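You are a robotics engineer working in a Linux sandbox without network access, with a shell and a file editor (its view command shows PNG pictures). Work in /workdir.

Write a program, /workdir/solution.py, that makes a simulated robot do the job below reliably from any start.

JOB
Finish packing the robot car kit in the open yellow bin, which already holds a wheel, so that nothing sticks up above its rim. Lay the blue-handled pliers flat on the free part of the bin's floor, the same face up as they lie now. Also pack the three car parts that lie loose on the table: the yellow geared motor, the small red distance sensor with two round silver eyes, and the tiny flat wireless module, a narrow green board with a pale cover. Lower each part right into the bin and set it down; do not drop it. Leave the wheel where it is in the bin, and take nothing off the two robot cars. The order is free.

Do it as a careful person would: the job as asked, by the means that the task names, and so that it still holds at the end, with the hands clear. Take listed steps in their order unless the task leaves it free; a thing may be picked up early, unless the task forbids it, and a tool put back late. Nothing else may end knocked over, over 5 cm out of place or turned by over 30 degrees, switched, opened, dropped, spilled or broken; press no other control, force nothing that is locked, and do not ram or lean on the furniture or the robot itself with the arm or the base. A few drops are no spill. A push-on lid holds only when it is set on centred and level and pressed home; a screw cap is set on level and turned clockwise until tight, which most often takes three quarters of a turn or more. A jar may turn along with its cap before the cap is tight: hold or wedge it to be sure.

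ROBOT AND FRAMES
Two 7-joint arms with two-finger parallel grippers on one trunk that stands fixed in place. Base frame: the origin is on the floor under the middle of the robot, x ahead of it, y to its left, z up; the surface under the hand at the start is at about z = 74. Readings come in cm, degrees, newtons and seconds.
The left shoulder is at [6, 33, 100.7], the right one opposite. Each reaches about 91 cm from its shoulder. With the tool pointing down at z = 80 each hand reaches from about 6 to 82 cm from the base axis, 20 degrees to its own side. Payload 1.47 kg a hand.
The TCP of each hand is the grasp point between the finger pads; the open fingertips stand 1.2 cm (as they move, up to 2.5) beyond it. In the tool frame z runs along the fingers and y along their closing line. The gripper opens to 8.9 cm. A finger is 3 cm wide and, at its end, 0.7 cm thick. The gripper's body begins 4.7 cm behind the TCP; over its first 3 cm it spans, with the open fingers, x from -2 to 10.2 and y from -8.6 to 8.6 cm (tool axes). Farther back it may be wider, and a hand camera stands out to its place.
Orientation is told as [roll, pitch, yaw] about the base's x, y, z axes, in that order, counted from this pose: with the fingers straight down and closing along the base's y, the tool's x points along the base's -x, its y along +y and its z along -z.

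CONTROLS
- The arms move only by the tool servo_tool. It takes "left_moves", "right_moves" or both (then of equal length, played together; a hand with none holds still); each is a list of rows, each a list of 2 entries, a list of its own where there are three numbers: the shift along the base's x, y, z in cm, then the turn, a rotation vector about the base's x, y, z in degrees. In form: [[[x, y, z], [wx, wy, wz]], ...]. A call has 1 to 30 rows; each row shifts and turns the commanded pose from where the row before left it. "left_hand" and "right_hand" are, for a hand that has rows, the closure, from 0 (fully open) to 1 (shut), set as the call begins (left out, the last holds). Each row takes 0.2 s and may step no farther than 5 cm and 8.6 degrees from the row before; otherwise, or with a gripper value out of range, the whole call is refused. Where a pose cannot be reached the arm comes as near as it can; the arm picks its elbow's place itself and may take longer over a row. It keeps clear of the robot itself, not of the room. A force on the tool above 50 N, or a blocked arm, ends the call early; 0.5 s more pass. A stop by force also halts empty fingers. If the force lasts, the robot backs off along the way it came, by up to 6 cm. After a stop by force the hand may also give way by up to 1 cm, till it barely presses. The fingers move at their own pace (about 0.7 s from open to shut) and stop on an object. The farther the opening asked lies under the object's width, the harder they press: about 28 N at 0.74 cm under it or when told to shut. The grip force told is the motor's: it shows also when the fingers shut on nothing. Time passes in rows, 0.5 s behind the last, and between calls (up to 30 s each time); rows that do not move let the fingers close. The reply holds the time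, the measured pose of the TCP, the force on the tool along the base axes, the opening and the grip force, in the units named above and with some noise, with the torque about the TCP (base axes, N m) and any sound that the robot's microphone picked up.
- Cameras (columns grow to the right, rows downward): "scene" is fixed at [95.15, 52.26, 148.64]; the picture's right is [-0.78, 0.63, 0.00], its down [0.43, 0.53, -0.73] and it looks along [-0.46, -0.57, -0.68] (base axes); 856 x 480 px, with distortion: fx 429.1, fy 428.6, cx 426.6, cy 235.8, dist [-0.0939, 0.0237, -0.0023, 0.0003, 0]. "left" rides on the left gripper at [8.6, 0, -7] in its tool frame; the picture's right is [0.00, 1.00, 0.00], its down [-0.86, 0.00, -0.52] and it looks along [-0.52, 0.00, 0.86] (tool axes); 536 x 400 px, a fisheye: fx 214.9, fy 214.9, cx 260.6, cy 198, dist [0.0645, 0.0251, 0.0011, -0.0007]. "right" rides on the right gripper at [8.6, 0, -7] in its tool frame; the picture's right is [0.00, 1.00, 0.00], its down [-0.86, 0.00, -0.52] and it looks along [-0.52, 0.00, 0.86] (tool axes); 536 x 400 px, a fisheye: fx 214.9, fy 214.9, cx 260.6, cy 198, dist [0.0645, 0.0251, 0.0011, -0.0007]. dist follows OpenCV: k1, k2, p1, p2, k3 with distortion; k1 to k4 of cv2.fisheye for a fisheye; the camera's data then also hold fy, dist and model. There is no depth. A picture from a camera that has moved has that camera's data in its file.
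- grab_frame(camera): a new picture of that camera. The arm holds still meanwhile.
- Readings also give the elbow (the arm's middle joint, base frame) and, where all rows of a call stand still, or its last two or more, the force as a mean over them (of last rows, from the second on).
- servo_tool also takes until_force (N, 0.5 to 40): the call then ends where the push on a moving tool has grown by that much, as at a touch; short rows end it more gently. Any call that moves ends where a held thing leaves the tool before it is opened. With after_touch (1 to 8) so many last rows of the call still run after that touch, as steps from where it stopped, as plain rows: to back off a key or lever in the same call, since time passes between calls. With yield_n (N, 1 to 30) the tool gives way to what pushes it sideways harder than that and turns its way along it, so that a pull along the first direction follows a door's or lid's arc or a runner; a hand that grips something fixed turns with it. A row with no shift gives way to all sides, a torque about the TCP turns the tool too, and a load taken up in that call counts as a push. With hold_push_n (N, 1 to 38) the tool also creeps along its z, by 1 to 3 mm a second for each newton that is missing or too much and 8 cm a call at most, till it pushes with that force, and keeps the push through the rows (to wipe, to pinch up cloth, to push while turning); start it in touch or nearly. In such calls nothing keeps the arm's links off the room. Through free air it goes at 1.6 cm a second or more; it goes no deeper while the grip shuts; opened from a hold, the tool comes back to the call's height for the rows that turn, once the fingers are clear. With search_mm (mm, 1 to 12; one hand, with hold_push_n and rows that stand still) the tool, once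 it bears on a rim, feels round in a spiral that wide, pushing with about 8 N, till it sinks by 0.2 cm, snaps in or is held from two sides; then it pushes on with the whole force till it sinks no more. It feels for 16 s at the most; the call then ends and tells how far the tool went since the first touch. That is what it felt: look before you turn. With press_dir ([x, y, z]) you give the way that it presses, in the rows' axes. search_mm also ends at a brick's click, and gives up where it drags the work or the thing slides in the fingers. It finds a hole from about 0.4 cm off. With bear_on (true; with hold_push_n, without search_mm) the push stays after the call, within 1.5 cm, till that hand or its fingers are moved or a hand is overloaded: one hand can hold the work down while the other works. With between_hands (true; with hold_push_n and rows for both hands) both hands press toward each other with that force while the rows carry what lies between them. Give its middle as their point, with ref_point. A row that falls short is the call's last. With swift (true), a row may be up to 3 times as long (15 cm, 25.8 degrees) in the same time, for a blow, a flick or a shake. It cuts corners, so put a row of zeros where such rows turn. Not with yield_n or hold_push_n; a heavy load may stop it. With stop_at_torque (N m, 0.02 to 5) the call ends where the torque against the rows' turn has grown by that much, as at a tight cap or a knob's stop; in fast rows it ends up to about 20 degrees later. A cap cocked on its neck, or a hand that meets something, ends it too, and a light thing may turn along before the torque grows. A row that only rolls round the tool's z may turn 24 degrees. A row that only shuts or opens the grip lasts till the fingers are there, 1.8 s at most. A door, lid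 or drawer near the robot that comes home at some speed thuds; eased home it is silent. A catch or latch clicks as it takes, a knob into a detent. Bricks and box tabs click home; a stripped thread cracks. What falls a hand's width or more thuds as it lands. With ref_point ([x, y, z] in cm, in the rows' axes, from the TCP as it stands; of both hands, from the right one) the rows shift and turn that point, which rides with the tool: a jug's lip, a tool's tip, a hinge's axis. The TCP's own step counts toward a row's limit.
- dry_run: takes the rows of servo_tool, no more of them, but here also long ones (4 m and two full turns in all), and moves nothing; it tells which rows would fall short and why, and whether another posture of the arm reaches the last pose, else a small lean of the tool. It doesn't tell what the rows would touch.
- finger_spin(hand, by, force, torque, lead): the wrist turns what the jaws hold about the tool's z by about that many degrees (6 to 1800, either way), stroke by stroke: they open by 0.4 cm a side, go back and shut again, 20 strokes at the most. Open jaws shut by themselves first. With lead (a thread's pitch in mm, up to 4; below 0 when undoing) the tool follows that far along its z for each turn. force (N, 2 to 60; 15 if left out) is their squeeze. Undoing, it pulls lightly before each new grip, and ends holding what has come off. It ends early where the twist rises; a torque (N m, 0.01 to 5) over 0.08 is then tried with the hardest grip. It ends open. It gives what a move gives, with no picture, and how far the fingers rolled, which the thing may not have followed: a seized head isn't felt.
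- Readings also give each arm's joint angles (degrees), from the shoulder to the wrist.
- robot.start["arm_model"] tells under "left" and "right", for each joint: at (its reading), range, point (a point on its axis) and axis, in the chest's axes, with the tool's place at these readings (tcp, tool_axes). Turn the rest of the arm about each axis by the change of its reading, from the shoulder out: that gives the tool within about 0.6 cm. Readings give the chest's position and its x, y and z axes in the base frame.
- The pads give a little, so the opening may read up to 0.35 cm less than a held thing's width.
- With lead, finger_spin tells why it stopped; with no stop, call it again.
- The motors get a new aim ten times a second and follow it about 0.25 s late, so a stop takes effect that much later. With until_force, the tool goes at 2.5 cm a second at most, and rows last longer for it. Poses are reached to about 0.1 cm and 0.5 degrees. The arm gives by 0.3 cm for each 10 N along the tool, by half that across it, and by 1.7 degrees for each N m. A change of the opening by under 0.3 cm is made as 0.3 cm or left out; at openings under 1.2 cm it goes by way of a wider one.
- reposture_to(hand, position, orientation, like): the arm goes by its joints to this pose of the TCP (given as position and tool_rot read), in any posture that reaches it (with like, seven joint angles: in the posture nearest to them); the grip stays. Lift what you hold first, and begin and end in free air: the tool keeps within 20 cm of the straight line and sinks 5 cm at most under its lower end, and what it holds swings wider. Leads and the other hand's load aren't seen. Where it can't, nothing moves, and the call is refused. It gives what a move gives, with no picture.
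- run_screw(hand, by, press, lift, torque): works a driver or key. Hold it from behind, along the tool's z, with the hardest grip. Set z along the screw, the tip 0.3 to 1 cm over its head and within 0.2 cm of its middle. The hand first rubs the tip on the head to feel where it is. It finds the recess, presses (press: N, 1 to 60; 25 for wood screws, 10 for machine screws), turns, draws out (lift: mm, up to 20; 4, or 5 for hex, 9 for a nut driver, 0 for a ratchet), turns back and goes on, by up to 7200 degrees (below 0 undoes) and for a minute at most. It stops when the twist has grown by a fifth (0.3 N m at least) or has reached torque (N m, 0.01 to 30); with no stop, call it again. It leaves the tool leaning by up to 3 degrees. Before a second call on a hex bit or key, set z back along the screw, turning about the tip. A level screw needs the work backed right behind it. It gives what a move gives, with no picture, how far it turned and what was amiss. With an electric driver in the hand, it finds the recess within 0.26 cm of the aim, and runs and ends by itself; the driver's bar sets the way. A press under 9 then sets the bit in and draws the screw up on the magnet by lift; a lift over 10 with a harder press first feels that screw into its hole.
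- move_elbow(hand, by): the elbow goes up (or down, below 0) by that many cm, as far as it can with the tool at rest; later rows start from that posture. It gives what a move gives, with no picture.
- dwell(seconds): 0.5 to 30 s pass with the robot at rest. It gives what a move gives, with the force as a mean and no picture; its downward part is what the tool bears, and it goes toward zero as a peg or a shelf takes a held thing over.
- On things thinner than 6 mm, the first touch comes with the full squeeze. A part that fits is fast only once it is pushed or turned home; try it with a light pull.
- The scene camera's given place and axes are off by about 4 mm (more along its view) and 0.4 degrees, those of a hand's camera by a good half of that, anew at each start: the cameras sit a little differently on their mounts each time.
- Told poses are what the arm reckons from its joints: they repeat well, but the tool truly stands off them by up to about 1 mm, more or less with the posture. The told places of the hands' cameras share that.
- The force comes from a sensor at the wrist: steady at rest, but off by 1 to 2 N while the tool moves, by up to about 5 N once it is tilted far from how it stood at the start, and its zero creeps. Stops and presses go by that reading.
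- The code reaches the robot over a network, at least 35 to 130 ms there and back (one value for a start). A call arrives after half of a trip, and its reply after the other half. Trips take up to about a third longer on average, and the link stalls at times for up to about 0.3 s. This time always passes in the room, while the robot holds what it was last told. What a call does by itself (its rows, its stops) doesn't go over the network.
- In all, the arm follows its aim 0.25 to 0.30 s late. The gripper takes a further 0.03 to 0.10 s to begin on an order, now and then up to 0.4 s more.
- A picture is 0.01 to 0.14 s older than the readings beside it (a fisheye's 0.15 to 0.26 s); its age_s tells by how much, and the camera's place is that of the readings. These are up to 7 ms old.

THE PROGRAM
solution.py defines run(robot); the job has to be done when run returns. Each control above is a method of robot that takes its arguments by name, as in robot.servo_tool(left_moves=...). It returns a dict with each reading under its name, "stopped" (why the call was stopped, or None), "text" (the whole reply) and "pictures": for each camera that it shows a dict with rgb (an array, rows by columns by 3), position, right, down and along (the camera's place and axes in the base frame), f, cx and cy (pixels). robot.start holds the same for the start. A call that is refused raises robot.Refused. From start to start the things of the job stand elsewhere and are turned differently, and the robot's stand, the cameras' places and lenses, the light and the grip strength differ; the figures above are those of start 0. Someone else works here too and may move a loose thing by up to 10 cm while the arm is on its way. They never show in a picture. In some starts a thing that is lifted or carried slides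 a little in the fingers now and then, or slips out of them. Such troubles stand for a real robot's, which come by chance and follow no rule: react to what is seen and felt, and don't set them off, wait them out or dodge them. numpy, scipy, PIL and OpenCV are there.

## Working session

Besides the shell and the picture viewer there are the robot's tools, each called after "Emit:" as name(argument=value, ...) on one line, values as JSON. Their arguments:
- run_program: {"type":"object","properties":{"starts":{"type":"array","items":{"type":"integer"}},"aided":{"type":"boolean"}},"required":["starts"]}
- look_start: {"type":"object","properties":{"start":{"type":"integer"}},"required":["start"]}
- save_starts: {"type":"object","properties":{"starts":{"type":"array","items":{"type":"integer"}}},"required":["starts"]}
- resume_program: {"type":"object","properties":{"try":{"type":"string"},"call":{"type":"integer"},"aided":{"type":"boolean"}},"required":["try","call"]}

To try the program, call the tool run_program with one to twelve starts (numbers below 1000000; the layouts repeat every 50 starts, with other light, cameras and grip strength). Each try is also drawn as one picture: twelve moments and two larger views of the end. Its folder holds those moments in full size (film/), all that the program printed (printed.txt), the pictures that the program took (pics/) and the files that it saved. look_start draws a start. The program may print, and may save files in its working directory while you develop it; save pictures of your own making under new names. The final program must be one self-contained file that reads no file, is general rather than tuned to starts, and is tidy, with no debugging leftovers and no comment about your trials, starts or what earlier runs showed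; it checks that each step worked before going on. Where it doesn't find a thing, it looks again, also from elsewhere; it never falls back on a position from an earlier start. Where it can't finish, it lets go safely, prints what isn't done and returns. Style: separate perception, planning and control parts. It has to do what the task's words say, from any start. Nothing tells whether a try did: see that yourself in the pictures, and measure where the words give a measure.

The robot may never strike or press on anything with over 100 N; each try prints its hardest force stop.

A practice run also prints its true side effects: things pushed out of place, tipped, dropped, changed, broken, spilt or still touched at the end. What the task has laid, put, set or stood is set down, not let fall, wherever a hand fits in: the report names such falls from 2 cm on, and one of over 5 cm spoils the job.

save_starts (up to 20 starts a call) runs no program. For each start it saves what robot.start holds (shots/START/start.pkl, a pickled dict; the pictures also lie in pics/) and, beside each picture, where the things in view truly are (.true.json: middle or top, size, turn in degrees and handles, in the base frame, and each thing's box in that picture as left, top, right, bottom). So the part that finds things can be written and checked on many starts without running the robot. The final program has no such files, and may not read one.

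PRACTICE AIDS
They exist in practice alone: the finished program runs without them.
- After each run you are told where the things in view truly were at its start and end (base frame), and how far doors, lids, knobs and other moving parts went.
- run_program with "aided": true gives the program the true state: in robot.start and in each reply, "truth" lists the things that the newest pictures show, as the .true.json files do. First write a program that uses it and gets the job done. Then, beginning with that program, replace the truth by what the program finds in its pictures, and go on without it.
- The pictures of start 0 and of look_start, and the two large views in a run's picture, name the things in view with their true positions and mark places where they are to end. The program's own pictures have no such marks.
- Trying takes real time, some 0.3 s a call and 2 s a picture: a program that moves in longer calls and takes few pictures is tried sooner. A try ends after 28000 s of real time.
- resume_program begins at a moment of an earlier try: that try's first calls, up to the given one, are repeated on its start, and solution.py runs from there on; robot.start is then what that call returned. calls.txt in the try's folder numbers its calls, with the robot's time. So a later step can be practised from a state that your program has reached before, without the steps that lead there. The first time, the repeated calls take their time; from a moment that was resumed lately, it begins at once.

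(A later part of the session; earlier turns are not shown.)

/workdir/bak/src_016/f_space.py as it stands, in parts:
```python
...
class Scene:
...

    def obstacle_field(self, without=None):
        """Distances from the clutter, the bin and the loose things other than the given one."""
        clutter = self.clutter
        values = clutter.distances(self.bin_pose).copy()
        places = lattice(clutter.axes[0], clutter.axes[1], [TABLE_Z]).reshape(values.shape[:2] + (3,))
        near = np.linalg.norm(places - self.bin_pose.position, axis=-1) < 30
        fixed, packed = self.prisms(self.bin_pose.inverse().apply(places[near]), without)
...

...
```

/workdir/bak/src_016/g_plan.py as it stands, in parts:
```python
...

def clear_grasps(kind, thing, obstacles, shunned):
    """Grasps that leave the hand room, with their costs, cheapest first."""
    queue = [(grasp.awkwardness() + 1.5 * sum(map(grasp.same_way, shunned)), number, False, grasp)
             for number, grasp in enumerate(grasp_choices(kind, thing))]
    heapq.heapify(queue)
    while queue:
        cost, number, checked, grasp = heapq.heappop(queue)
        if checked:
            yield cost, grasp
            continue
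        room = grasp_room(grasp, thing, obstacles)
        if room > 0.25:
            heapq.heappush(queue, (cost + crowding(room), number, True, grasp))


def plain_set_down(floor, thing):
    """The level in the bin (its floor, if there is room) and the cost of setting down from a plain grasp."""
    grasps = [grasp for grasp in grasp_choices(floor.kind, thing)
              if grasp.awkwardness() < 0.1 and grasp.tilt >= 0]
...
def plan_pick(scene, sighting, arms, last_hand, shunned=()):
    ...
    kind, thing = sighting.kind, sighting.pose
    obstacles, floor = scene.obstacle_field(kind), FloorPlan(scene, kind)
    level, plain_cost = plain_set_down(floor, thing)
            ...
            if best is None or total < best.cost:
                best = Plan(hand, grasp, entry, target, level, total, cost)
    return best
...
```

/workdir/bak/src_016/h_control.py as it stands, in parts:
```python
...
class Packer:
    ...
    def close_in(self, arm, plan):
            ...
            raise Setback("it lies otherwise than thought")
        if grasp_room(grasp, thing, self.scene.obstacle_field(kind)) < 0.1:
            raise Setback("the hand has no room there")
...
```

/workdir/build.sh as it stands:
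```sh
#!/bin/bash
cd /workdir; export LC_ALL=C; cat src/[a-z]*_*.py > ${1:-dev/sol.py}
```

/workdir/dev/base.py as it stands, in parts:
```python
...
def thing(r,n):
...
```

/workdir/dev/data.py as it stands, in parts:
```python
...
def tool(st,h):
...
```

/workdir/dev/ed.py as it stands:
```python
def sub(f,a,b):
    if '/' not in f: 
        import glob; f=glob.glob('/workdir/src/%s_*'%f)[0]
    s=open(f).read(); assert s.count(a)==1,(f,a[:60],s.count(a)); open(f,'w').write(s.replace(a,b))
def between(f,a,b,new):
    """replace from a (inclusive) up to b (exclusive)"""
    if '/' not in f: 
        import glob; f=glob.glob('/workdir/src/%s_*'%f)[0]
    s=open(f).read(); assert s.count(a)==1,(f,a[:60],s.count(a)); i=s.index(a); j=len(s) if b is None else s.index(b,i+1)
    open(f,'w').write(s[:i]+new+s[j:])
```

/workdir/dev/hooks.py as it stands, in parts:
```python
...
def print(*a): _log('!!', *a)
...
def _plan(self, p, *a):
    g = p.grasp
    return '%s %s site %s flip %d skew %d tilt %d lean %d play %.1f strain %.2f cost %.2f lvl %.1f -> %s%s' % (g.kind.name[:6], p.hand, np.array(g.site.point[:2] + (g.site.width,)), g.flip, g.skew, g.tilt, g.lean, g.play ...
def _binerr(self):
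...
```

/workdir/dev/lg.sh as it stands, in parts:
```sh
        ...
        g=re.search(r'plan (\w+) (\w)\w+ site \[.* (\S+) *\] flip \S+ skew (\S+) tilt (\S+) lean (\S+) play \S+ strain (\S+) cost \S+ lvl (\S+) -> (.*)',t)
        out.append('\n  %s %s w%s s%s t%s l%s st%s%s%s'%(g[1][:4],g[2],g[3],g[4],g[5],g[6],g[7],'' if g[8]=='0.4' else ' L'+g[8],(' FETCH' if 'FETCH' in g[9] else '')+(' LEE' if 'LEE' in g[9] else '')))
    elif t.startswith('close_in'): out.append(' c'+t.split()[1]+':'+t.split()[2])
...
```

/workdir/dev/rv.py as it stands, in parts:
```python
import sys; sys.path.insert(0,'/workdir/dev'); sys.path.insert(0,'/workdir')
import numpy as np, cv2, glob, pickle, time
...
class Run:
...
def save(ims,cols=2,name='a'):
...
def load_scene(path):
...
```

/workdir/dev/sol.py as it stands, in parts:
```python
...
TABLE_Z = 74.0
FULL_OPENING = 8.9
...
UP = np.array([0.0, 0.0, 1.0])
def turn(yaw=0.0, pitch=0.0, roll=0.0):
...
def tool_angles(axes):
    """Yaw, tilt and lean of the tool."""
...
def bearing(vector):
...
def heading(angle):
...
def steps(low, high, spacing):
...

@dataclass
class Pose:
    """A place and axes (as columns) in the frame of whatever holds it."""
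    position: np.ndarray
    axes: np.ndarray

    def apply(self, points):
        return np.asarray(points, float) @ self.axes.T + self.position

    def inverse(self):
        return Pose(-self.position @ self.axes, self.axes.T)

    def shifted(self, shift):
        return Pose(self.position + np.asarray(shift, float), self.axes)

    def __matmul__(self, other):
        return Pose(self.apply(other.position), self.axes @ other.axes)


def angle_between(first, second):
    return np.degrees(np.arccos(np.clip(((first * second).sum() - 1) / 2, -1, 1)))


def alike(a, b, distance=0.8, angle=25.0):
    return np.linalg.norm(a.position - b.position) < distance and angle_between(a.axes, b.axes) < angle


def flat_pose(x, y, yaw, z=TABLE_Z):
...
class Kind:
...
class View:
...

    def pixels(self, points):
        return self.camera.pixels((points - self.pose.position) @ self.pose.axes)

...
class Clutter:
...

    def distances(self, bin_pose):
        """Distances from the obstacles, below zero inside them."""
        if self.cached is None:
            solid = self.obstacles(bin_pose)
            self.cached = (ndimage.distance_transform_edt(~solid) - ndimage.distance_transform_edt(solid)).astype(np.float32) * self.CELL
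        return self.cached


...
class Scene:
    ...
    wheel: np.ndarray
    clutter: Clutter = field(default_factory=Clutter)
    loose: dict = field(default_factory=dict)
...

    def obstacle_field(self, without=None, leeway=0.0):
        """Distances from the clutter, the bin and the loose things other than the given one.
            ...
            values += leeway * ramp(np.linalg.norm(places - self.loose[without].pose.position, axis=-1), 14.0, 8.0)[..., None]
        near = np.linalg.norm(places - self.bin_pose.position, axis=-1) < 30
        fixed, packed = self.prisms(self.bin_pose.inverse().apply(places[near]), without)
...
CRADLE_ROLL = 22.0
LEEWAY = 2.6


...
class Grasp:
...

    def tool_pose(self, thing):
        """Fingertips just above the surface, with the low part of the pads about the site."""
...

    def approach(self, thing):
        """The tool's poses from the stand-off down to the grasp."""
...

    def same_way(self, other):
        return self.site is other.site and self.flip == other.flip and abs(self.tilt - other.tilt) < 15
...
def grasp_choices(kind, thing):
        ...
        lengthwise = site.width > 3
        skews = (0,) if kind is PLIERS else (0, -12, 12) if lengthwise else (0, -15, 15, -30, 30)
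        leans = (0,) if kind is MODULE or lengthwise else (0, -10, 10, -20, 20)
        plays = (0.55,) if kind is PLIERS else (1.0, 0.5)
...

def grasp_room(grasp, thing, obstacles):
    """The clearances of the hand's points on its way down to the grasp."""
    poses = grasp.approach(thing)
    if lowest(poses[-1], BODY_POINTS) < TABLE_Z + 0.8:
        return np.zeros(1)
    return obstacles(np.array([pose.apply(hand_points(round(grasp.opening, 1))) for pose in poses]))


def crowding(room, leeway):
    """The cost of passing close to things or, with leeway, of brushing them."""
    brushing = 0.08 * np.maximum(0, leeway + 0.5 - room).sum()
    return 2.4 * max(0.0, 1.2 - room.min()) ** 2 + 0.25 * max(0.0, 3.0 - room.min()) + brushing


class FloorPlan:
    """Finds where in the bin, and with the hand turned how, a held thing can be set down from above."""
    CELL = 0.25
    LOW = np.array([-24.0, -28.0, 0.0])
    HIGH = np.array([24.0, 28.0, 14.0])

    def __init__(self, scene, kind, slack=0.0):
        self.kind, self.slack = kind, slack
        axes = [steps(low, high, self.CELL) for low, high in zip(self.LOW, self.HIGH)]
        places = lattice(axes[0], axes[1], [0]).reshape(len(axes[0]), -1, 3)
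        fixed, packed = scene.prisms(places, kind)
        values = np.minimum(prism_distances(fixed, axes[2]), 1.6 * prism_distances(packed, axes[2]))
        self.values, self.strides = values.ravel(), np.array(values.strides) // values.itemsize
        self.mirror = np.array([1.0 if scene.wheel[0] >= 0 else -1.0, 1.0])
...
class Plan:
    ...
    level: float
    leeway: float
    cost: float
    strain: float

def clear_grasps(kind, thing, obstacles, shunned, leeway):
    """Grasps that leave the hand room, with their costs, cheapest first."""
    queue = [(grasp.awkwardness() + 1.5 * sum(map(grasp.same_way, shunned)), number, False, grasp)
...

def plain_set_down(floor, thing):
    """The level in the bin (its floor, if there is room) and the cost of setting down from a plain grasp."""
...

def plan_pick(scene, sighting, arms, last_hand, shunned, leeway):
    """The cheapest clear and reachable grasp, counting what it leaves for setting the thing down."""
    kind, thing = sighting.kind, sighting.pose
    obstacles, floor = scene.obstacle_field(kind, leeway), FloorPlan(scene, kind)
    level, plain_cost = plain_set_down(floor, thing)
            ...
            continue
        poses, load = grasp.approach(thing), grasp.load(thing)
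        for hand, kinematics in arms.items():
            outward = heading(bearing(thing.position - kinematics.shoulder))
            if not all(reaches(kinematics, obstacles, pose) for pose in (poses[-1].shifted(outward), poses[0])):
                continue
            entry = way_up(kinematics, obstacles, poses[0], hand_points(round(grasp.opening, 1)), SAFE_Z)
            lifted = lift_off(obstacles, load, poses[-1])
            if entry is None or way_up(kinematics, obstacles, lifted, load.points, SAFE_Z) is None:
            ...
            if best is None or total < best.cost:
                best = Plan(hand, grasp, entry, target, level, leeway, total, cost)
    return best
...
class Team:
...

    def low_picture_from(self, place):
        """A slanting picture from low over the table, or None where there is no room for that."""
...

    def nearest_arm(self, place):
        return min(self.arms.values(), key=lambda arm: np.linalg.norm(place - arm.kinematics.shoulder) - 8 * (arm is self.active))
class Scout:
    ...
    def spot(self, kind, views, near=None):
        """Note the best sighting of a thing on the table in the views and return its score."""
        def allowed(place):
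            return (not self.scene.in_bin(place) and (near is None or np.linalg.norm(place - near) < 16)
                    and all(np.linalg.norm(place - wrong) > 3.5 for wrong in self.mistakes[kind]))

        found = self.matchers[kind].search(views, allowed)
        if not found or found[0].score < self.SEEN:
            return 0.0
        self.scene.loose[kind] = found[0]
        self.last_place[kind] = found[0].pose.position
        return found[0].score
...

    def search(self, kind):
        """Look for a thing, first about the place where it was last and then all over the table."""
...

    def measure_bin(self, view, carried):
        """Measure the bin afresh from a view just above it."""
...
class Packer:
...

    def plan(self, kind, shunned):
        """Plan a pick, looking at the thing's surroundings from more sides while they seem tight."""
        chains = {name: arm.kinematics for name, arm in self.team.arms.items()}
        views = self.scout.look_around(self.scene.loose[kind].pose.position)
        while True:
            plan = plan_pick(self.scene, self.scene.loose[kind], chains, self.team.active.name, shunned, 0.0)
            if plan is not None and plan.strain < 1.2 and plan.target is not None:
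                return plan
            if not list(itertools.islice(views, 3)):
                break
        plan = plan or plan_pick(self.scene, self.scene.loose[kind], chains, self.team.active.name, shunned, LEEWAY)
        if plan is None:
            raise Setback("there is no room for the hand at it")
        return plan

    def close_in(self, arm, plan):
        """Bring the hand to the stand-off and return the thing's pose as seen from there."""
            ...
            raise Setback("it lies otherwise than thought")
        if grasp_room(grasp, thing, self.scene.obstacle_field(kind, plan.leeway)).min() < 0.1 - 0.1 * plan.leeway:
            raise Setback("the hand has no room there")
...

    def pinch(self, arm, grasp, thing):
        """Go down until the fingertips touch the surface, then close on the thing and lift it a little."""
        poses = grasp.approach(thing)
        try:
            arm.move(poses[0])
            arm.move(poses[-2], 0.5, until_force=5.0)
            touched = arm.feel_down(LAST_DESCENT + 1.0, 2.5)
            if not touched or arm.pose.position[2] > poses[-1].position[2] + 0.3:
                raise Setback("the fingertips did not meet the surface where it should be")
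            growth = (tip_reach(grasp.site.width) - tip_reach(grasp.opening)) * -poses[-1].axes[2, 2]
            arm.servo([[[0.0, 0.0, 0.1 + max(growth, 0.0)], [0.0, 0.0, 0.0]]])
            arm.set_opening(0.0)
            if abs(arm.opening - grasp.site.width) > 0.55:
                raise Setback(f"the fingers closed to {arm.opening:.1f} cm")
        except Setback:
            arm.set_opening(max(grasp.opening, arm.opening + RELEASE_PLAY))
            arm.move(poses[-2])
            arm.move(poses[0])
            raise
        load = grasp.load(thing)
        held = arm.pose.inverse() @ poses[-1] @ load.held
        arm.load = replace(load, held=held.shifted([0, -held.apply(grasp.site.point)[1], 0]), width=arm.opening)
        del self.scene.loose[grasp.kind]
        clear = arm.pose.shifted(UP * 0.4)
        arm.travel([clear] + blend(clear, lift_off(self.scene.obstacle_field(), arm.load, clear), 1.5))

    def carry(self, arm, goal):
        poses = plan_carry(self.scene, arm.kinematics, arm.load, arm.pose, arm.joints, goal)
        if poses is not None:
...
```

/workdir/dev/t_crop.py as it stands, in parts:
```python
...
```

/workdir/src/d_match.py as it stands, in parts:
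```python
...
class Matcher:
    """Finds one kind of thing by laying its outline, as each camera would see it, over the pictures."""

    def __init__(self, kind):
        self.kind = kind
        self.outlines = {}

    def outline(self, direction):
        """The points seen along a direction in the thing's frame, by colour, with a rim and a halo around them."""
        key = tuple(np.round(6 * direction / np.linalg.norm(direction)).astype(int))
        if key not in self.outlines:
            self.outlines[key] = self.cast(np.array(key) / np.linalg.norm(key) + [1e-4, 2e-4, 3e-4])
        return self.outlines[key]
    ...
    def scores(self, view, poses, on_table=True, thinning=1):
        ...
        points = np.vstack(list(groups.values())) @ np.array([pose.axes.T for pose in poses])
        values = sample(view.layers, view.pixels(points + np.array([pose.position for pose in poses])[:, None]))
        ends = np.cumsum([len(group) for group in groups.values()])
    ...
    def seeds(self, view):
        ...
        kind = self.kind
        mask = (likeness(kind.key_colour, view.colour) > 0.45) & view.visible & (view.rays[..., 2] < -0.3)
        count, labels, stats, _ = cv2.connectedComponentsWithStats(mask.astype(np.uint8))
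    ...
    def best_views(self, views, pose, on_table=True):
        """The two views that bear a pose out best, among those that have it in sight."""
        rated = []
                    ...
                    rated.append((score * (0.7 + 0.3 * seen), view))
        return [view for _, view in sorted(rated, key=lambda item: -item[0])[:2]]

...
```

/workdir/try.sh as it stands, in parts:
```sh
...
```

```bash
cd /workdir/dev
cat > /tmp/e1.py <<'E'
import sys; sys.path.insert(0,'/workdir/dev')
from ed import *
# unsigned field, no leeway
between('f','    def distances(self, bin_pose):','@dataclass\nclass Scene','''    def distances(self, bin_pose):
        if self.cached is None:
            self.cached = ndimage.distance_transform_edt(~self.obstacles(bin_pose)).astype(np.float32) * self.CELL
        return self.cached


''')
between('f','    def obstacle_field(','        near = np.linalg.norm(places - self.bin_pose','''    def obstacle_field(self, without=None):
        """Distances from the clutter, the bin and the loose things other than the given one."""
        clutter = self.clutter
        values = clutter.distances(self.bin_pose).copy()
        places = lattice(clutter.axes[0], clutter.axes[1], [TABLE_Z]).reshape(values.shape[:2] + (3,))
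''')
sub('g','LEEWAY = 2.6\n','LONGEST_SLIDE = 4.5\nLEAST_ROOM = 0.25\n')
between('g','@dataclass\nclass Grasp:','    def tool_pose','''@dataclass
class Grasp:
    """A way to pinch a thing: at which site, from which side and how the tool is turned there.

    The mapped outline of the clutter is generous and takes in soft wires and shadows. Where it leaves no room,
    the hand comes down `aside` of the grasp and slides in from there, so nothing can be nudged by more than that.
    """
    kind: Kind
    site: Site
    flip: int
    skew: float
    tilt: float
    lean: float
    play: float
    aside: tuple = (0.0, 0.0, 0.0)

    @property
    def slides(self):
        return any(self.aside)

    @property
    def opening(self):
        skew, height = np.radians(abs(self.skew)), np.ptp(self.kind.points(20.0)[:, 2]) + 0.2
        pad_length = min(3.0, 2 * height / max(abs(np.sin(np.radians(2 * self.tilt))), 0.01))
        return min(self.site.width / np.cos(skew) + pad_length * np.tan(skew) + 2 * self.play, FULL_OPENING)

''')
between('g','    def approach(self, thing):','    def same_way','''    def hover(self, thing):
        """The tool's pose before its last, vertical descent."""
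        height = np.ptp(thing.apply(self.kind.points(20.0))[:, 2]) + 0.2
        return self.tool_pose(thing).shifted(UP * max(LAST_DESCENT, height * self.slides))

    def approach(self, thing):
        """The tool's poses along its fingers, from the stand-off down to the height at which it hovers."""
        low = self.hover(thing).shifted(self.aside)
        return [low.shifted(-low.axes[:, 2] * back) for back in (STAND_OFF, 4.5, 2.5, 1.0, 0.0)]

''')
between('g','def grasp_room(','class FloorPlan','''def grasp_room(grasp, thing, obstacles):
    """The least clearance of the hand on its way down to the grasp, or to where it begins to slide."""
    pose = grasp.tool_pose(thing)
    if lowest(pose, BODY_POINTS) < TABLE_Z + 0.8:
        return -1.0
    return clearance(obstacles, grasp.approach(thing) + [pose] * (not grasp.slides), hand_points(round(grasp.opening, 1)))


def crowding(room):
    return 2.4 * max(0.0, 1.2 - room) ** 2 + 0.25 * max(0.0, 3.0 - room)


def shortest_slide(grasp, thing, obstacles):
    """The grasp with the shortest slide that begins in the clear, and what that costs; or None."""
    shifts = np.array([length * heading(angle) for length in steps(0.5, LONGEST_SLIDE, 0.5) for angle in range(0, 360, 15)])
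    points = replace(grasp, aside=tuple(shifts[0])).hover(thing).apply(hand_points(round(grasp.opening, 1)))
    room = obstacles(points)
    for group in np.split(points[np.argsort(room)], [40, 200]):
        shifts = shifts[(obstacles(group + shifts[:, None]) > LEAST_ROOM).all(1)]
    for shift in shifts[:20]:
        sliding = replace(grasp, aside=tuple(shift))
        if grasp_room(sliding, thing, obstacles) > LEAST_ROOM:
            return sliding, 1.5 * np.linalg.norm(shift) + 0.04 * (room < LEAST_ROOM).sum()
    return None


''')
sub('g','    leeway: float\n','')
between('g','def clear_grasps(','def plain_set_down','''def clear_grasps(kind, thing, obstacles, shunned):
    """Grasps that leave the hand room, with their costs, cheapest first. Each is looked into only when its turn comes."""
    queue = [(grasp.awkwardness() + 1.5 * sum(map(grasp.same_way, shunned)), number, "new", grasp)
             for number, grasp in enumerate(grasp_choices(kind, thing))]
    heapq.heapify(queue)
    while queue:
        cost, number, state, grasp = heapq.heappop(queue)
        if state == "clear":
            yield cost, grasp
        elif state == "new":
            room = grasp_room(grasp, thing, obstacles)
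            if room >= 0:
                heapq.heappush(queue, (cost + crowding(max(room, LEAST_ROOM)), number, "clear" if room > LEAST_ROOM else "tight", grasp))
        elif slide := shortest_slide(grasp, thing, obstacles):
            heapq.heappush(queue, (cost + slide[1], number, "clear", slide[0]))


''')
sub('g','def plan_pick(scene, sighting, arms, last_hand, shunned, leeway):','def plan_pick(scene, sighting, arms, last_hand, shunned):')
sub('g','scene.obstacle_field(kind, leeway), FloorPlan','scene.obstacle_field(kind), FloorPlan')
sub('g','clear_grasps(kind, thing, obstacles, shunned, leeway):\n        if best','clear_grasps(kind, thing, obstacles, shunned):\n        if best')
sub('g','''        poses, load = grasp.approach(thing), grasp.load(thing)
''','''        tool, stand_off, load = grasp.tool_pose(thing), grasp.approach(thing)[0], grasp.load(thing)
''')
sub('g','(poses[-1].shifted(outward), poses[0])','(tool.shifted(outward), stand_off)')
sub('g','way_up(kinematics, obstacles, poses[0], hand','way_up(kinematics, obstacles, stand_off, hand')
sub('g','lift_off(obstacles, load, poses[-1])','lift_off(obstacles, load, tool.shifted(grasp.aside))')
sub('g','target, level, leeway, total','target, level, total')
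E
python3 /tmp/e1.py; cd ..; ./build.sh; cd dev; cat > t_hard2.py <<'E'
from rv import *
C=(('017_start1/scene146.gz',None),('021_start51/scene126.gz',(79.6,14.2,0)),('017_start15/scene123.gz',None),('021_start65/scene113.gz',None),('017_start7/scene136.gz',(75.8,18.4,10-14)),('017_start18/scene130.gz',(86.2,6.6,-115)))
def show(p,t):
    g=p.grasp
    print('   %s site %s w%.1f flip %d skew %d tilt %d play %.1f open %.1f aside %s strain %.1f %s %.1fs'%(p.hand,g.site.point[0],g.site.width,g.flip,g.skew,g.tilt,g.play,g.opening,np.array(g.aside[:2]),p.strain,'FETCH' if p.target is None else '',time.time()-t))
if __name__=='__main__':
  for f,tp in C:
    sc,K,T,J,L=load_scene(f)
    if tp and MODULE not in sc.loose: sc.loose[MODULE]=Sighting(MODULE,MODULE.resting(*tp,0),1)
    print(f,sc.loose[MODULE].pose.position,round(bearing(sc.loose[MODULE].pose.axes[:,0])))
    t=time.time(); p=plan_pick(sc,sc.loose[MODULE],K,'left',[])
    if p: show(p,t)
    else: print('  ',None,'%.1fs'%(time.time()-t))
E
python3 t_hard2.py
```

```text
017_start1/scene146.gz [79.9  14.34 74.25] 0
   left site -1.15 w1.6 flip 1 skew 30 tilt 55 play 1.0 open 4.6 aside [-0.5  -0.87] strain 9.0  7.9s
021_start51/scene126.gz [79.91 14.31 74.25] -3
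   left site -1.15 w1.6 flip 1 skew 15 tilt 48 play 0.5 open 3.0 aside [-1.5 -2.6] strain 13.7  7.5s
017_start15/scene123.gz [81.48 12.02 74.25] 137
   None 8.7s
021_start65/scene113.gz [81.57 12.05 74.25] 137
   None 7.3s
017_start7/scene136.gz [75.8  18.4  74.25] -4
   left site -1.15 w1.6 flip 1 skew 0 tilt 40 play 1.0 open 3.6 aside [-2.17  1.25] strain 11.1  8.6s
017_start18/scene130.gz [86.23  6.57 74.25] -115
   left site 0 w3.8 flip -1 skew 0 tilt 40 play 1.0 open 5.8 aside [0. 0.] strain 2.5  9.1s
```

```bash
cd /workdir/dev; cat > t_hard3.py <<'E'
from rv import *
import sys
sc,K,T,J,L=load_scene('021_start65/scene113.gz'); th=sc.loose[MODULE].pose; ob=sc.obstacle_field(MODULE)
sol.LONGEST_SLIDE=8
for site in MODULE.sites[:3:2]+MODULE.sites[3:]:
  for flip in (1,-1):
    for skew in ((0,-12,12,-20,20) if site.width>3 else (0,-15,15,-30,30,-45,45)):
        out=[]
        for tilt in (-30,-20,20,30,40,48,55,61):
            g=Grasp(MODULE,site,flip,skew,tilt,0,.5); tool=g.tool_pose(th)
            hs=[h[0] for h,k in K.items() if k.solve(tool.shifted(heading(bearing(th.position-k.shoulder)))) is not None]
            if not hs: continue
            r=grasp_room(g,th,ob)
            s=None if r>.25 else shortest_slide(g,th,ob)
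            out.append('t%d%s:%s'%(tilt,''.join(hs),'ok' if r>.25 else '-' if s is None else '%.1f@%d(%d)'%(np.linalg.norm(s[0].aside),bearing(s[0].aside),(s[1]-1.5*np.linalg.norm(s[0].aside))/.04)))
        if out: print(site.point[0],site.width,'flip',flip,'skew',skew,'yaw %d'%(tool_angles(tool.axes)[0]),*out)
E
python3 t_hard3.py
```

```text
0.0 1.6 flip 1 skew 0 yaw -43 t-30l:7.5@-135(163)
0.0 1.6 flip 1 skew -15 yaw -58 t-30l:7.5@-120(239)
0.0 1.6 flip 1 skew 15 yaw -28 t-30l:7.0@-135(127) t-20l:7.0@-135(115)
0.0 1.6 flip 1 skew 45 yaw 1 t-30l:6.5@-149(118) t-20l:7.5@-149(135)
0.0 1.6 flip -1 skew 0 yaw 136 t30l:7.5@-135(169) t40l:- t48l:- t55l:- t61l:-
0.0 1.6 flip -1 skew -15 yaw 121 t30l:- t40l:- t48l:- t55l:- t61l:-
0.0 1.6 flip -1 skew 15 yaw 151 t20l:- t30l:7.0@-135(127) t40l:8.0@-135(126) t48l:8.0@-135(136) t55l:8.0@180(128) t61l:7.5@180(129)
0.0 1.6 flip -1 skew -30 yaw 106 t48l:- t55l:- t61l:-
0.0 1.6 flip -1 skew 30 yaw 166 t20l:- t30l:7.0@-135(102) t40l:7.0@-135(105) t48l:7.0@-165(106) t55l:6.5@-165(101) t61l:6.0@-165(98)
0.0 1.6 flip -1 skew 45 yaw -178 t20l:8.0@-165(138) t30l:6.5@-149(118) t40l:6.0@-149(112) t48l:5.0@-150(101) t55l:4.5@-149(91) t61l:4.0@-135(90)
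1.15 1.6 flip 1 skew 0 yaw -43 t-30l:7.5@-120(171) t-20l:6.5@-120(147)
1.15 1.6 flip 1 skew -15 yaw -58 t-30l:8.0@-120(230)
1.15 1.6 flip 1 skew 15 yaw -28 t-30l:7.0@-120(148) t-20l:7.5@-135(136)
1.15 1.6 flip 1 skew 45 yaw 1 t-30l:6.5@-149(152) t-20l:7.5@-165(167)
1.15 1.6 flip -1 skew 0 yaw 136 t20l:6.0@-120(152) t30l:7.5@-135(175) t40l:8.0@-120(194) t48l:- t55l:8.0@180(192) t61l:8.0@180(187)
1.15 1.6 flip -1 skew -15 yaw 121 t30l:- t40l:- t48l:- t55l:- t61l:-
1.15 1.6 flip -1 skew 15 yaw 151 t20l:7.5@-135(136) t30l:7.0@-120(148) t40l:8.0@-135(150) t48l:7.5@180(145) t55l:7.5@180(139) t61l:6.5@-165(135)
1.15 1.6 flip -1 skew -30 yaw 106 t40l:- t48l:- t55l:- t61l:-
1.15 1.6 flip -1 skew 30 yaw 166 t20l:8.0@-135(144) t30l:7.5@-135(142) t40l:7.0@-165(141) t48l:6.5@-149(129) t55l:6.0@-149(119) t61l:5.5@-149(115)
1.15 1.6 flip -1 skew 45 yaw -178 t20l:7.5@-165(167) t30l:6.5@-149(151) t40l:5.5@-149(143) t48l:5.0@-135(129) t55l:4.5@-135(118) t61l:4.0@-135(112)
0 3.8 flip 1 skew -12 yaw -145 t40l:6.0@180(71) t48l:6.0@180(75) t55l:6.0@180(85) t61l:5.5@180(75)
0 3.8 flip 1 skew -20 yaw -153 t30l:7.5@180(102) t40l:7.0@180(100) t48l:6.5@180(89) t55l:6.0@180(82) t61l:6.0@-165(70)
0 3.8 flip -1 skew -20 yaw 26 t-30l:7.5@180(103)
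```

```bash
cd /workdir/dev; cat > /tmp/e2.py <<'E'
import sys; sys.path.insert(0,'/workdir/dev')
from ed import *
sub('g','LONGEST_SLIDE = 4.5\n','LONGEST_SLIDE = 5.5\nNARROW_OPENING = 1.5\n')
sub('g','''        skews = (0,) if kind is PLIERS else (0, -12, 12) if lengthwise else (0, -15, 15, -30, 30)
''','''        skews = (0,) if kind is PLIERS else (0, -10, 10, -18, 18) if lengthwise else (0, -15, 15, -30, 30, -42, 42)
''')
sub('g','''@dataclass
class Load:''','''def low_viewpoint(kinematics, mount, obstacles, place):
    """A slanting pose as low over the place as there is room for, with a pose high above that leads to it; or None."""
    points = hand_points(NARROW_OPENING)
    for height in (4.0, 7.0, 11.0, 16.0):
        pose = viewpoint(kinematics, mount, place, (45,), TABLE_Z + height)
        if pose is not None and clearance(obstacles, [pose], points) > 2.0 and reaches(kinematics, obstacles, pose):
            entry = way_up(kinematics, obstacles, pose, points, SAFE_Z)
            if entry is not None:
                return entry, pose
    return None


@dataclass
class Load:''')
between('h','    def low_picture_from','    def nearest_arm','''    def low_picture_from(self, arm, place):
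        """A slanting picture from low over the table, or None where there is no room for that."""
        poses = low_viewpoint(arm.kinematics, arm.camera.mount, self.scene.obstacle_field(), np.r_[place[:2], TABLE_Z])
        if poses is None:
            return None
        try:
            self.bring(arm, poses[0], NARROW_OPENING)
            arm.move(poses[1])
        except Setback:
            return None
        return arm.picture()

''')
between('h','    def search(self, kind):','    def measure_bin','''    def look_low(self, places):
        """Views from low over those of the places where there is room, one at a time."""
        for place in places:
            arm = self.team.nearest_arm(place)
            picture = self.team.low_picture_from(arm, place)
            if picture is not None:
                view = View(arm.camera, *picture)
                self.map(view)
                yield view

    def look_closely(self, place):
        """Low views of a place from the sides that face the robot."""
        axes = turn(bearing(place - self.team.nearest_arm(place).kinematics.shoulder))
        return self.look_low(place + axes @ [*offset, 0] for offset in ((-15, 0), (-11, 8), (-11, -8), (-9, 0), (-5, 5), (-5, -5)))

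    def look_under(self):
        """Low views of the edges of the tall clutter, which may hide something."""
        places = lattice(steps(40, -40, 10), steps(50, 80, 10), [TABLE_Z])[:, [1, 0, 2]]
        return self.look_low(places[self.scene.clutter.field(self.scene.bin_pose)(places + [14, 0, 8]) < 1.0])

    def search(self, kind):
        """Look for a thing: about the place where it was last, all over the table, and under the clutter's edges."""
        self.matchers[kind] = Matcher(kind)
        views = []
        if kind in self.last_place:
            views += itertools.islice(self.look_around(self.last_place[kind]), 2)
            if self.spot(kind, views) > self.SURE:
                return
        for arm in sorted(self.team.arms.values(), key=lambda arm: arm is not self.team.active):
            views += [View(arm.camera, *picture) for picture in self.sweep(arm)]
            if self.spot(kind, views) > self.SURE:
                return
        if kind in self.scene.loose:
            return
        views = list(self.look_under())
        if not self.spot(kind, views) and kind is MODULE:
            self.matchers[kind] = ShadeMatcher()
            self.spot(kind, views)
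        if kind not in self.scene.loose:
            raise Setback("it is not to be seen")

''')
between('h','    def plan(self, kind, shunned):','    def close_in','''    def plan(self, kind, shunned):
        """Plan a pick, looking at the thing's surroundings from more sides while they seem tight."""
        chains = {name: arm.kinematics for name, arm in self.team.arms.items()}
        place = self.scene.loose[kind].pose.position
        from_above, from_low = self.scout.look_around(place), self.scout.look_closely(place)
        for views, bearable in ((from_above, 1.2), (from_above, 1.2), (from_low, 4.0), (from_low, 4.0), ((), np.inf)):
            plan = plan_pick(self.scene, self.scene.loose[kind], chains, self.team.active.name, shunned)
            if plan is not None and plan.strain + (plan.target is None) * REGRASP_COST <= bearable:
                return plan
            list(itertools.islice(views, 3))
        raise Setback("there is no room for the hand at it")

''')
sub('h','''self.scene.obstacle_field(kind, plan.leeway)).min() < 0.1 - 0.1 * plan.leeway:''','''self.scene.obstacle_field(kind)) < 0.1:''')
between('h','    def pinch(self','    def carry','''    def pinch(self, arm, grasp, thing):
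        """Go down until the fingertips touch the surface, then close on the thing and lift it a little."""
        approach, hover, tool = grasp.approach(thing), grasp.hover(thing), grasp.tool_pose(thing)
        try:
            arm.move(approach[0])
            arm.travel(through([arm.pose, approach[-1], hover], 0.5), until_force=5.0)
            touched = arm.feel_down(hover.position[2] - tool.position[2] + 1.0, 2.5)
            if not touched or arm.pose.position[2] > tool.position[2] + 0.3:
                raise Setback("the fingertips did not meet the surface where it should be")
            growth = (tip_reach(grasp.site.width) - tip_reach(grasp.opening)) * -tool.axes[2, 2]
            arm.servo([[[0.0, 0.0, 0.1 + max(growth, 0.0)], [0.0, 0.0, 0.0]]])
            arm.set_opening(0.0)
            if abs(arm.opening - grasp.site.width) > 0.55:
                raise Setback(f"the fingers closed to {arm.opening:.1f} cm")
        except Setback:
            arm.set_opening(max(grasp.opening, arm.opening + RELEASE_PLAY))
            way_back = [hover, approach[-1], approach[0]] if arm.pose.position[2] < hover.position[2] + 0.5 else approach[:1]
            arm.travel(through([arm.pose] + way_back, 1.5))
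            raise
        load = grasp.load(thing)
        held = arm.pose.inverse() @ tool @ load.held
        arm.load = replace(load, held=held.shifted([0, -held.apply(grasp.site.point)[1], 0]), width=arm.opening)
        del self.scene.loose[grasp.kind]
        raised = arm.pose.shifted(UP * 0.4)
        clear = raised.shifted(grasp.aside)
        arm.travel(through([arm.pose, raised, clear, lift_off(self.scene.obstacle_field(), arm.load, clear)], 1.5))

''')
sub('f','''    def distances(self, bin_pose):
        if self.cached is None:
            self.cached = ndimage.distance_transform_edt(~self.obstacles(bin_pose)).astype(np.float32) * self.CELL
        return self.cached
''','''    def field(self, bin_pose):
        if self.cached is None:
            self.cached = Field(self.LOW, self.CELL, ndimage.distance_transform_edt(~self.obstacles(bin_pose)) * self.CELL)
        return self.cached
''')
sub('f','clutter.distances(self.bin_pose).copy()','clutter.field(self.bin_pose).values.copy()')
sub('f','clutter: Clutter = field(','clutter: Clutter = dataclass_field(') if 0 else None
E
python3 /tmp/e2.py; grep -n "field(default" ../src/*.py
```

```text
../src/f_space.py:79:    clutter: Clutter = field(default_factory=Clutter)
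../src/f_space.py:80:    loose: dict = field(default_factory=dict)
../src/f_space.py:81:    packed: dict = field(default_factory=dict)
```

```bash
cd /workdir/dev; cat > /tmp/e3.py <<'E'
import sys; sys.path.insert(0,'/workdir/dev')
from ed import *
sub('f','    def field(self, bin_pose):','    def distances(self, bin_pose):')
sub('f','clutter.field(self.bin_pose)','clutter.distances(self.bin_pose)')
sub('h','clutter.field(self.scene.bin_pose)','clutter.distances(self.scene.bin_pose)')
sub('c','''    def pixels(self, points):
        return self.camera''','''    @functools.cached_property
    def evenly_lit(self):
        """The layers with each pixel's light taken against that of its neighbourhood."""
        light = self.colour[..., 0]
        ground = cv2.medianBlur(np.clip(200 + 60 * light, 0, 255).astype(np.uint8), 31).astype(np.float32)
        return np.dstack([1.3 * (light - (cv2.GaussianBlur(ground, (0, 0), 2) - 200) / 60), self.layers[..., 1:]])

    def pixels(self, points):
        return self.camera''')
sub('d','''over the pictures."""

    def __init__(self, kind):
        self.kind = kind
        self.outlines = {}
''','''over the pictures."""
    WITNESSES = 2
    STRAYS = 16.0

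    def __init__(self, kind):
        self.kind = kind
        self.outlines = {}

    def layers(self, view):
        return view.layers
''')
sub('d','values = sample(view.layers, view.pixels(points + np','values = sample(self.layers(view), view.pixels(points + np')
sub('d','likeness(kind.key_colour, view.colour) > 0.45','likeness(kind.key_colour, self.layers(view)) > 0.45')
sub('d','"""The two views that bear','"""The views that bear')
sub('d','key=lambda item: -item[0])[:2]]','key=lambda item: -item[0])[:self.WITNESSES]]')
open('/workdir/src/d_match.py','a').write('''

class ShadeMatcher(Matcher):
    """Finds the module in deep shade, where only its pattern of dark, pale and dark is left to see.

    Other things show that pattern too, so more views have to agree on a pose.
    """
    WITNESSES = 4
    STRAYS = 2.5

    def __init__(self):
        blocks = [replace(part, colour="pale" if part.colour == "white" else "dark") for part in MODULE.blocks]
        super().__init__(replace(MODULE, blocks=blocks, key_colour="dark", key_points=[(-1.35, 0, 0)], key_area=(0.4, 4.0)))

    def layers(self, view):
        return view.evenly_lit
''')
sub('h','np.linalg.norm(place - near) < 16)','np.linalg.norm(place - near) < matcher.STRAYS)')
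sub('h','''        def allowed(place):''','''        matcher = self.matchers[kind]

        def allowed(place):''')
sub('h','found = self.matchers[kind].search(views, allowed)','found = matcher.search(views, allowed)')
sub('h','self.scene.loose[kind] = found[0]\n','self.scene.loose[kind] = replace(found[0], kind=kind)\n')
sub('/workdir/dev/hooks.py',"' LEEWAY' if p.leeway else ''","' SLIDE %s' % np.array(g.aside[:2]) if g.slides else ''")
sub('/workdir/dev/lg.sh',"(' LEE' if 'LEE' in g[9] else '')","(g[9][g[9].index(' SLIDE'):] if 'SLIDE' in g[9] else '')")
E
python3 /tmp/e3.py; cd ..; ./build.sh; cd dev; cat > t_shade3.py <<'E'
from rv import *
R=Run('020_start7'); M=ShadeMatcher(); th=MODULE.resting(75.8,18.4,-4,0)
V=[R.view(i) for i in range(17,25)]
for v in V:
    d=v.pose.position-th.position
    print('cam',v.pose.position,'el %.0f'%np.degrees(np.arcsin(d[2]/np.linalg.norm(d))),M.scores(v,[th])[0],Matcher(MODULE).scores(v,[th])[0],len(M.seeds(v)))
t=time.time(); f=M.search(V,lambda p:True); print([(round(s.score,2),s.pose.position[:2].round(1).tolist(),round(bearing(s.pose.axes[:,0]))) for s in f[:8]],time.time()-t)
E
python3 t_shade3.py
```

```text
cam [56.93 28.05 94.66] el 44 [0.7] [0.32] 33
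cam [56.97 14.04 94.66] el 47 [0.73] [0.4] 31
cam [56.95  0.04 94.61] el 38 [0.73] [0.42] 26
cam [ 56.99 -14.04  95.21] el 29 [0.73] [0.46] 31
cam [65.95 28.03 94.69] el 56 [0.68] [0.25] 37
cam [65.95 13.89 94.71] el 62 [0.73] [0.27] 46
cam [65.9   0.04 94.62] el 44 [0.74] [0.56] 44
cam [ 65.94 -13.97  95.24] el 32 [0.71] [0.4] 27
[(0.79, [76.1, 18.5], -3), (0.74, [49.1, 26.7], 139), (0.71, [76.9, 31.8], -168), (0.66, [54.8, -1.4], 163), (0.65, [54.9, -1.5], 163), (0.65, [56.6, -4.2], -89), (0.6, [73.8, 32.2], 169), (0.6, [61.9, -13.5], -37)] 3.651474952697754
```

```bash
cd /workdir; ./try.sh; python3 -c "import solution"
```

```text
(no output)
```

```bash
cd /workdir/dev; cat >> t_shade3.py <<'E'
from t_crop import crop
N=Matcher(MODULE); ims=[]
for s in f[:8]:
    B=M.best_views(V,s.pose)
    flip=Pose(s.pose.position,turn(180)@s.pose.axes)
    print(s.pose.position[:2],len(B),np.array([M.scores(v,[s.pose])[0][0] for v in B]),np.array([N.scores(v,[s.pose])[0][0] for v in B]),np.array([N.scores(v,[flip])[0][0] for v in B]))
    ims.append(crop(B[0],s.pose.position,30,4))
save(ims,4)
E
python3 t_shade3.py | tail -8
```

```text
[76.11 18.5 ] 4 [0.8  0.79 0.77 0.77] [0.56 0.61 0.68 0.44] [0.27 0.25 0.27 0.26]
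[49.09 26.67] 1 [0.74] [0.54] [0.22]
[76.92 31.82] 4 [0.67 0.63 0.63 0.62] [0.4  0.41 0.36 0.31] [0.27 0.25 0.26 0.3 ]
[54.84 -1.44] 4 [0.67 0.66 0.57 0.57] [0.21 0.2  0.2  0.22] [0.21 0.2  0.21 0.2 ]
[54.95 -1.48] 4 [0.68 0.66 0.57 0.57] [0.2  0.19 0.21 0.2 ] [0.21 0.21 0.2  0.21]
[56.62 -4.19] 4 [0.67 0.65 0.64 0.64] [0.24 0.28 0.22 0.23] [0.17 0.2  0.22 0.2 ]
[73.78 32.21] 4 [0.65 0.6  0.57 0.57] [0.27 0.25 0.24 0.22] [0.18 0.16 0.17 0.15]
[ 61.9  -13.54] 4 [0.56 0.58 0.53 0.45] [0.22 0.22 0.21 0.17] [0.15 0.17 0.17 0.14]
```

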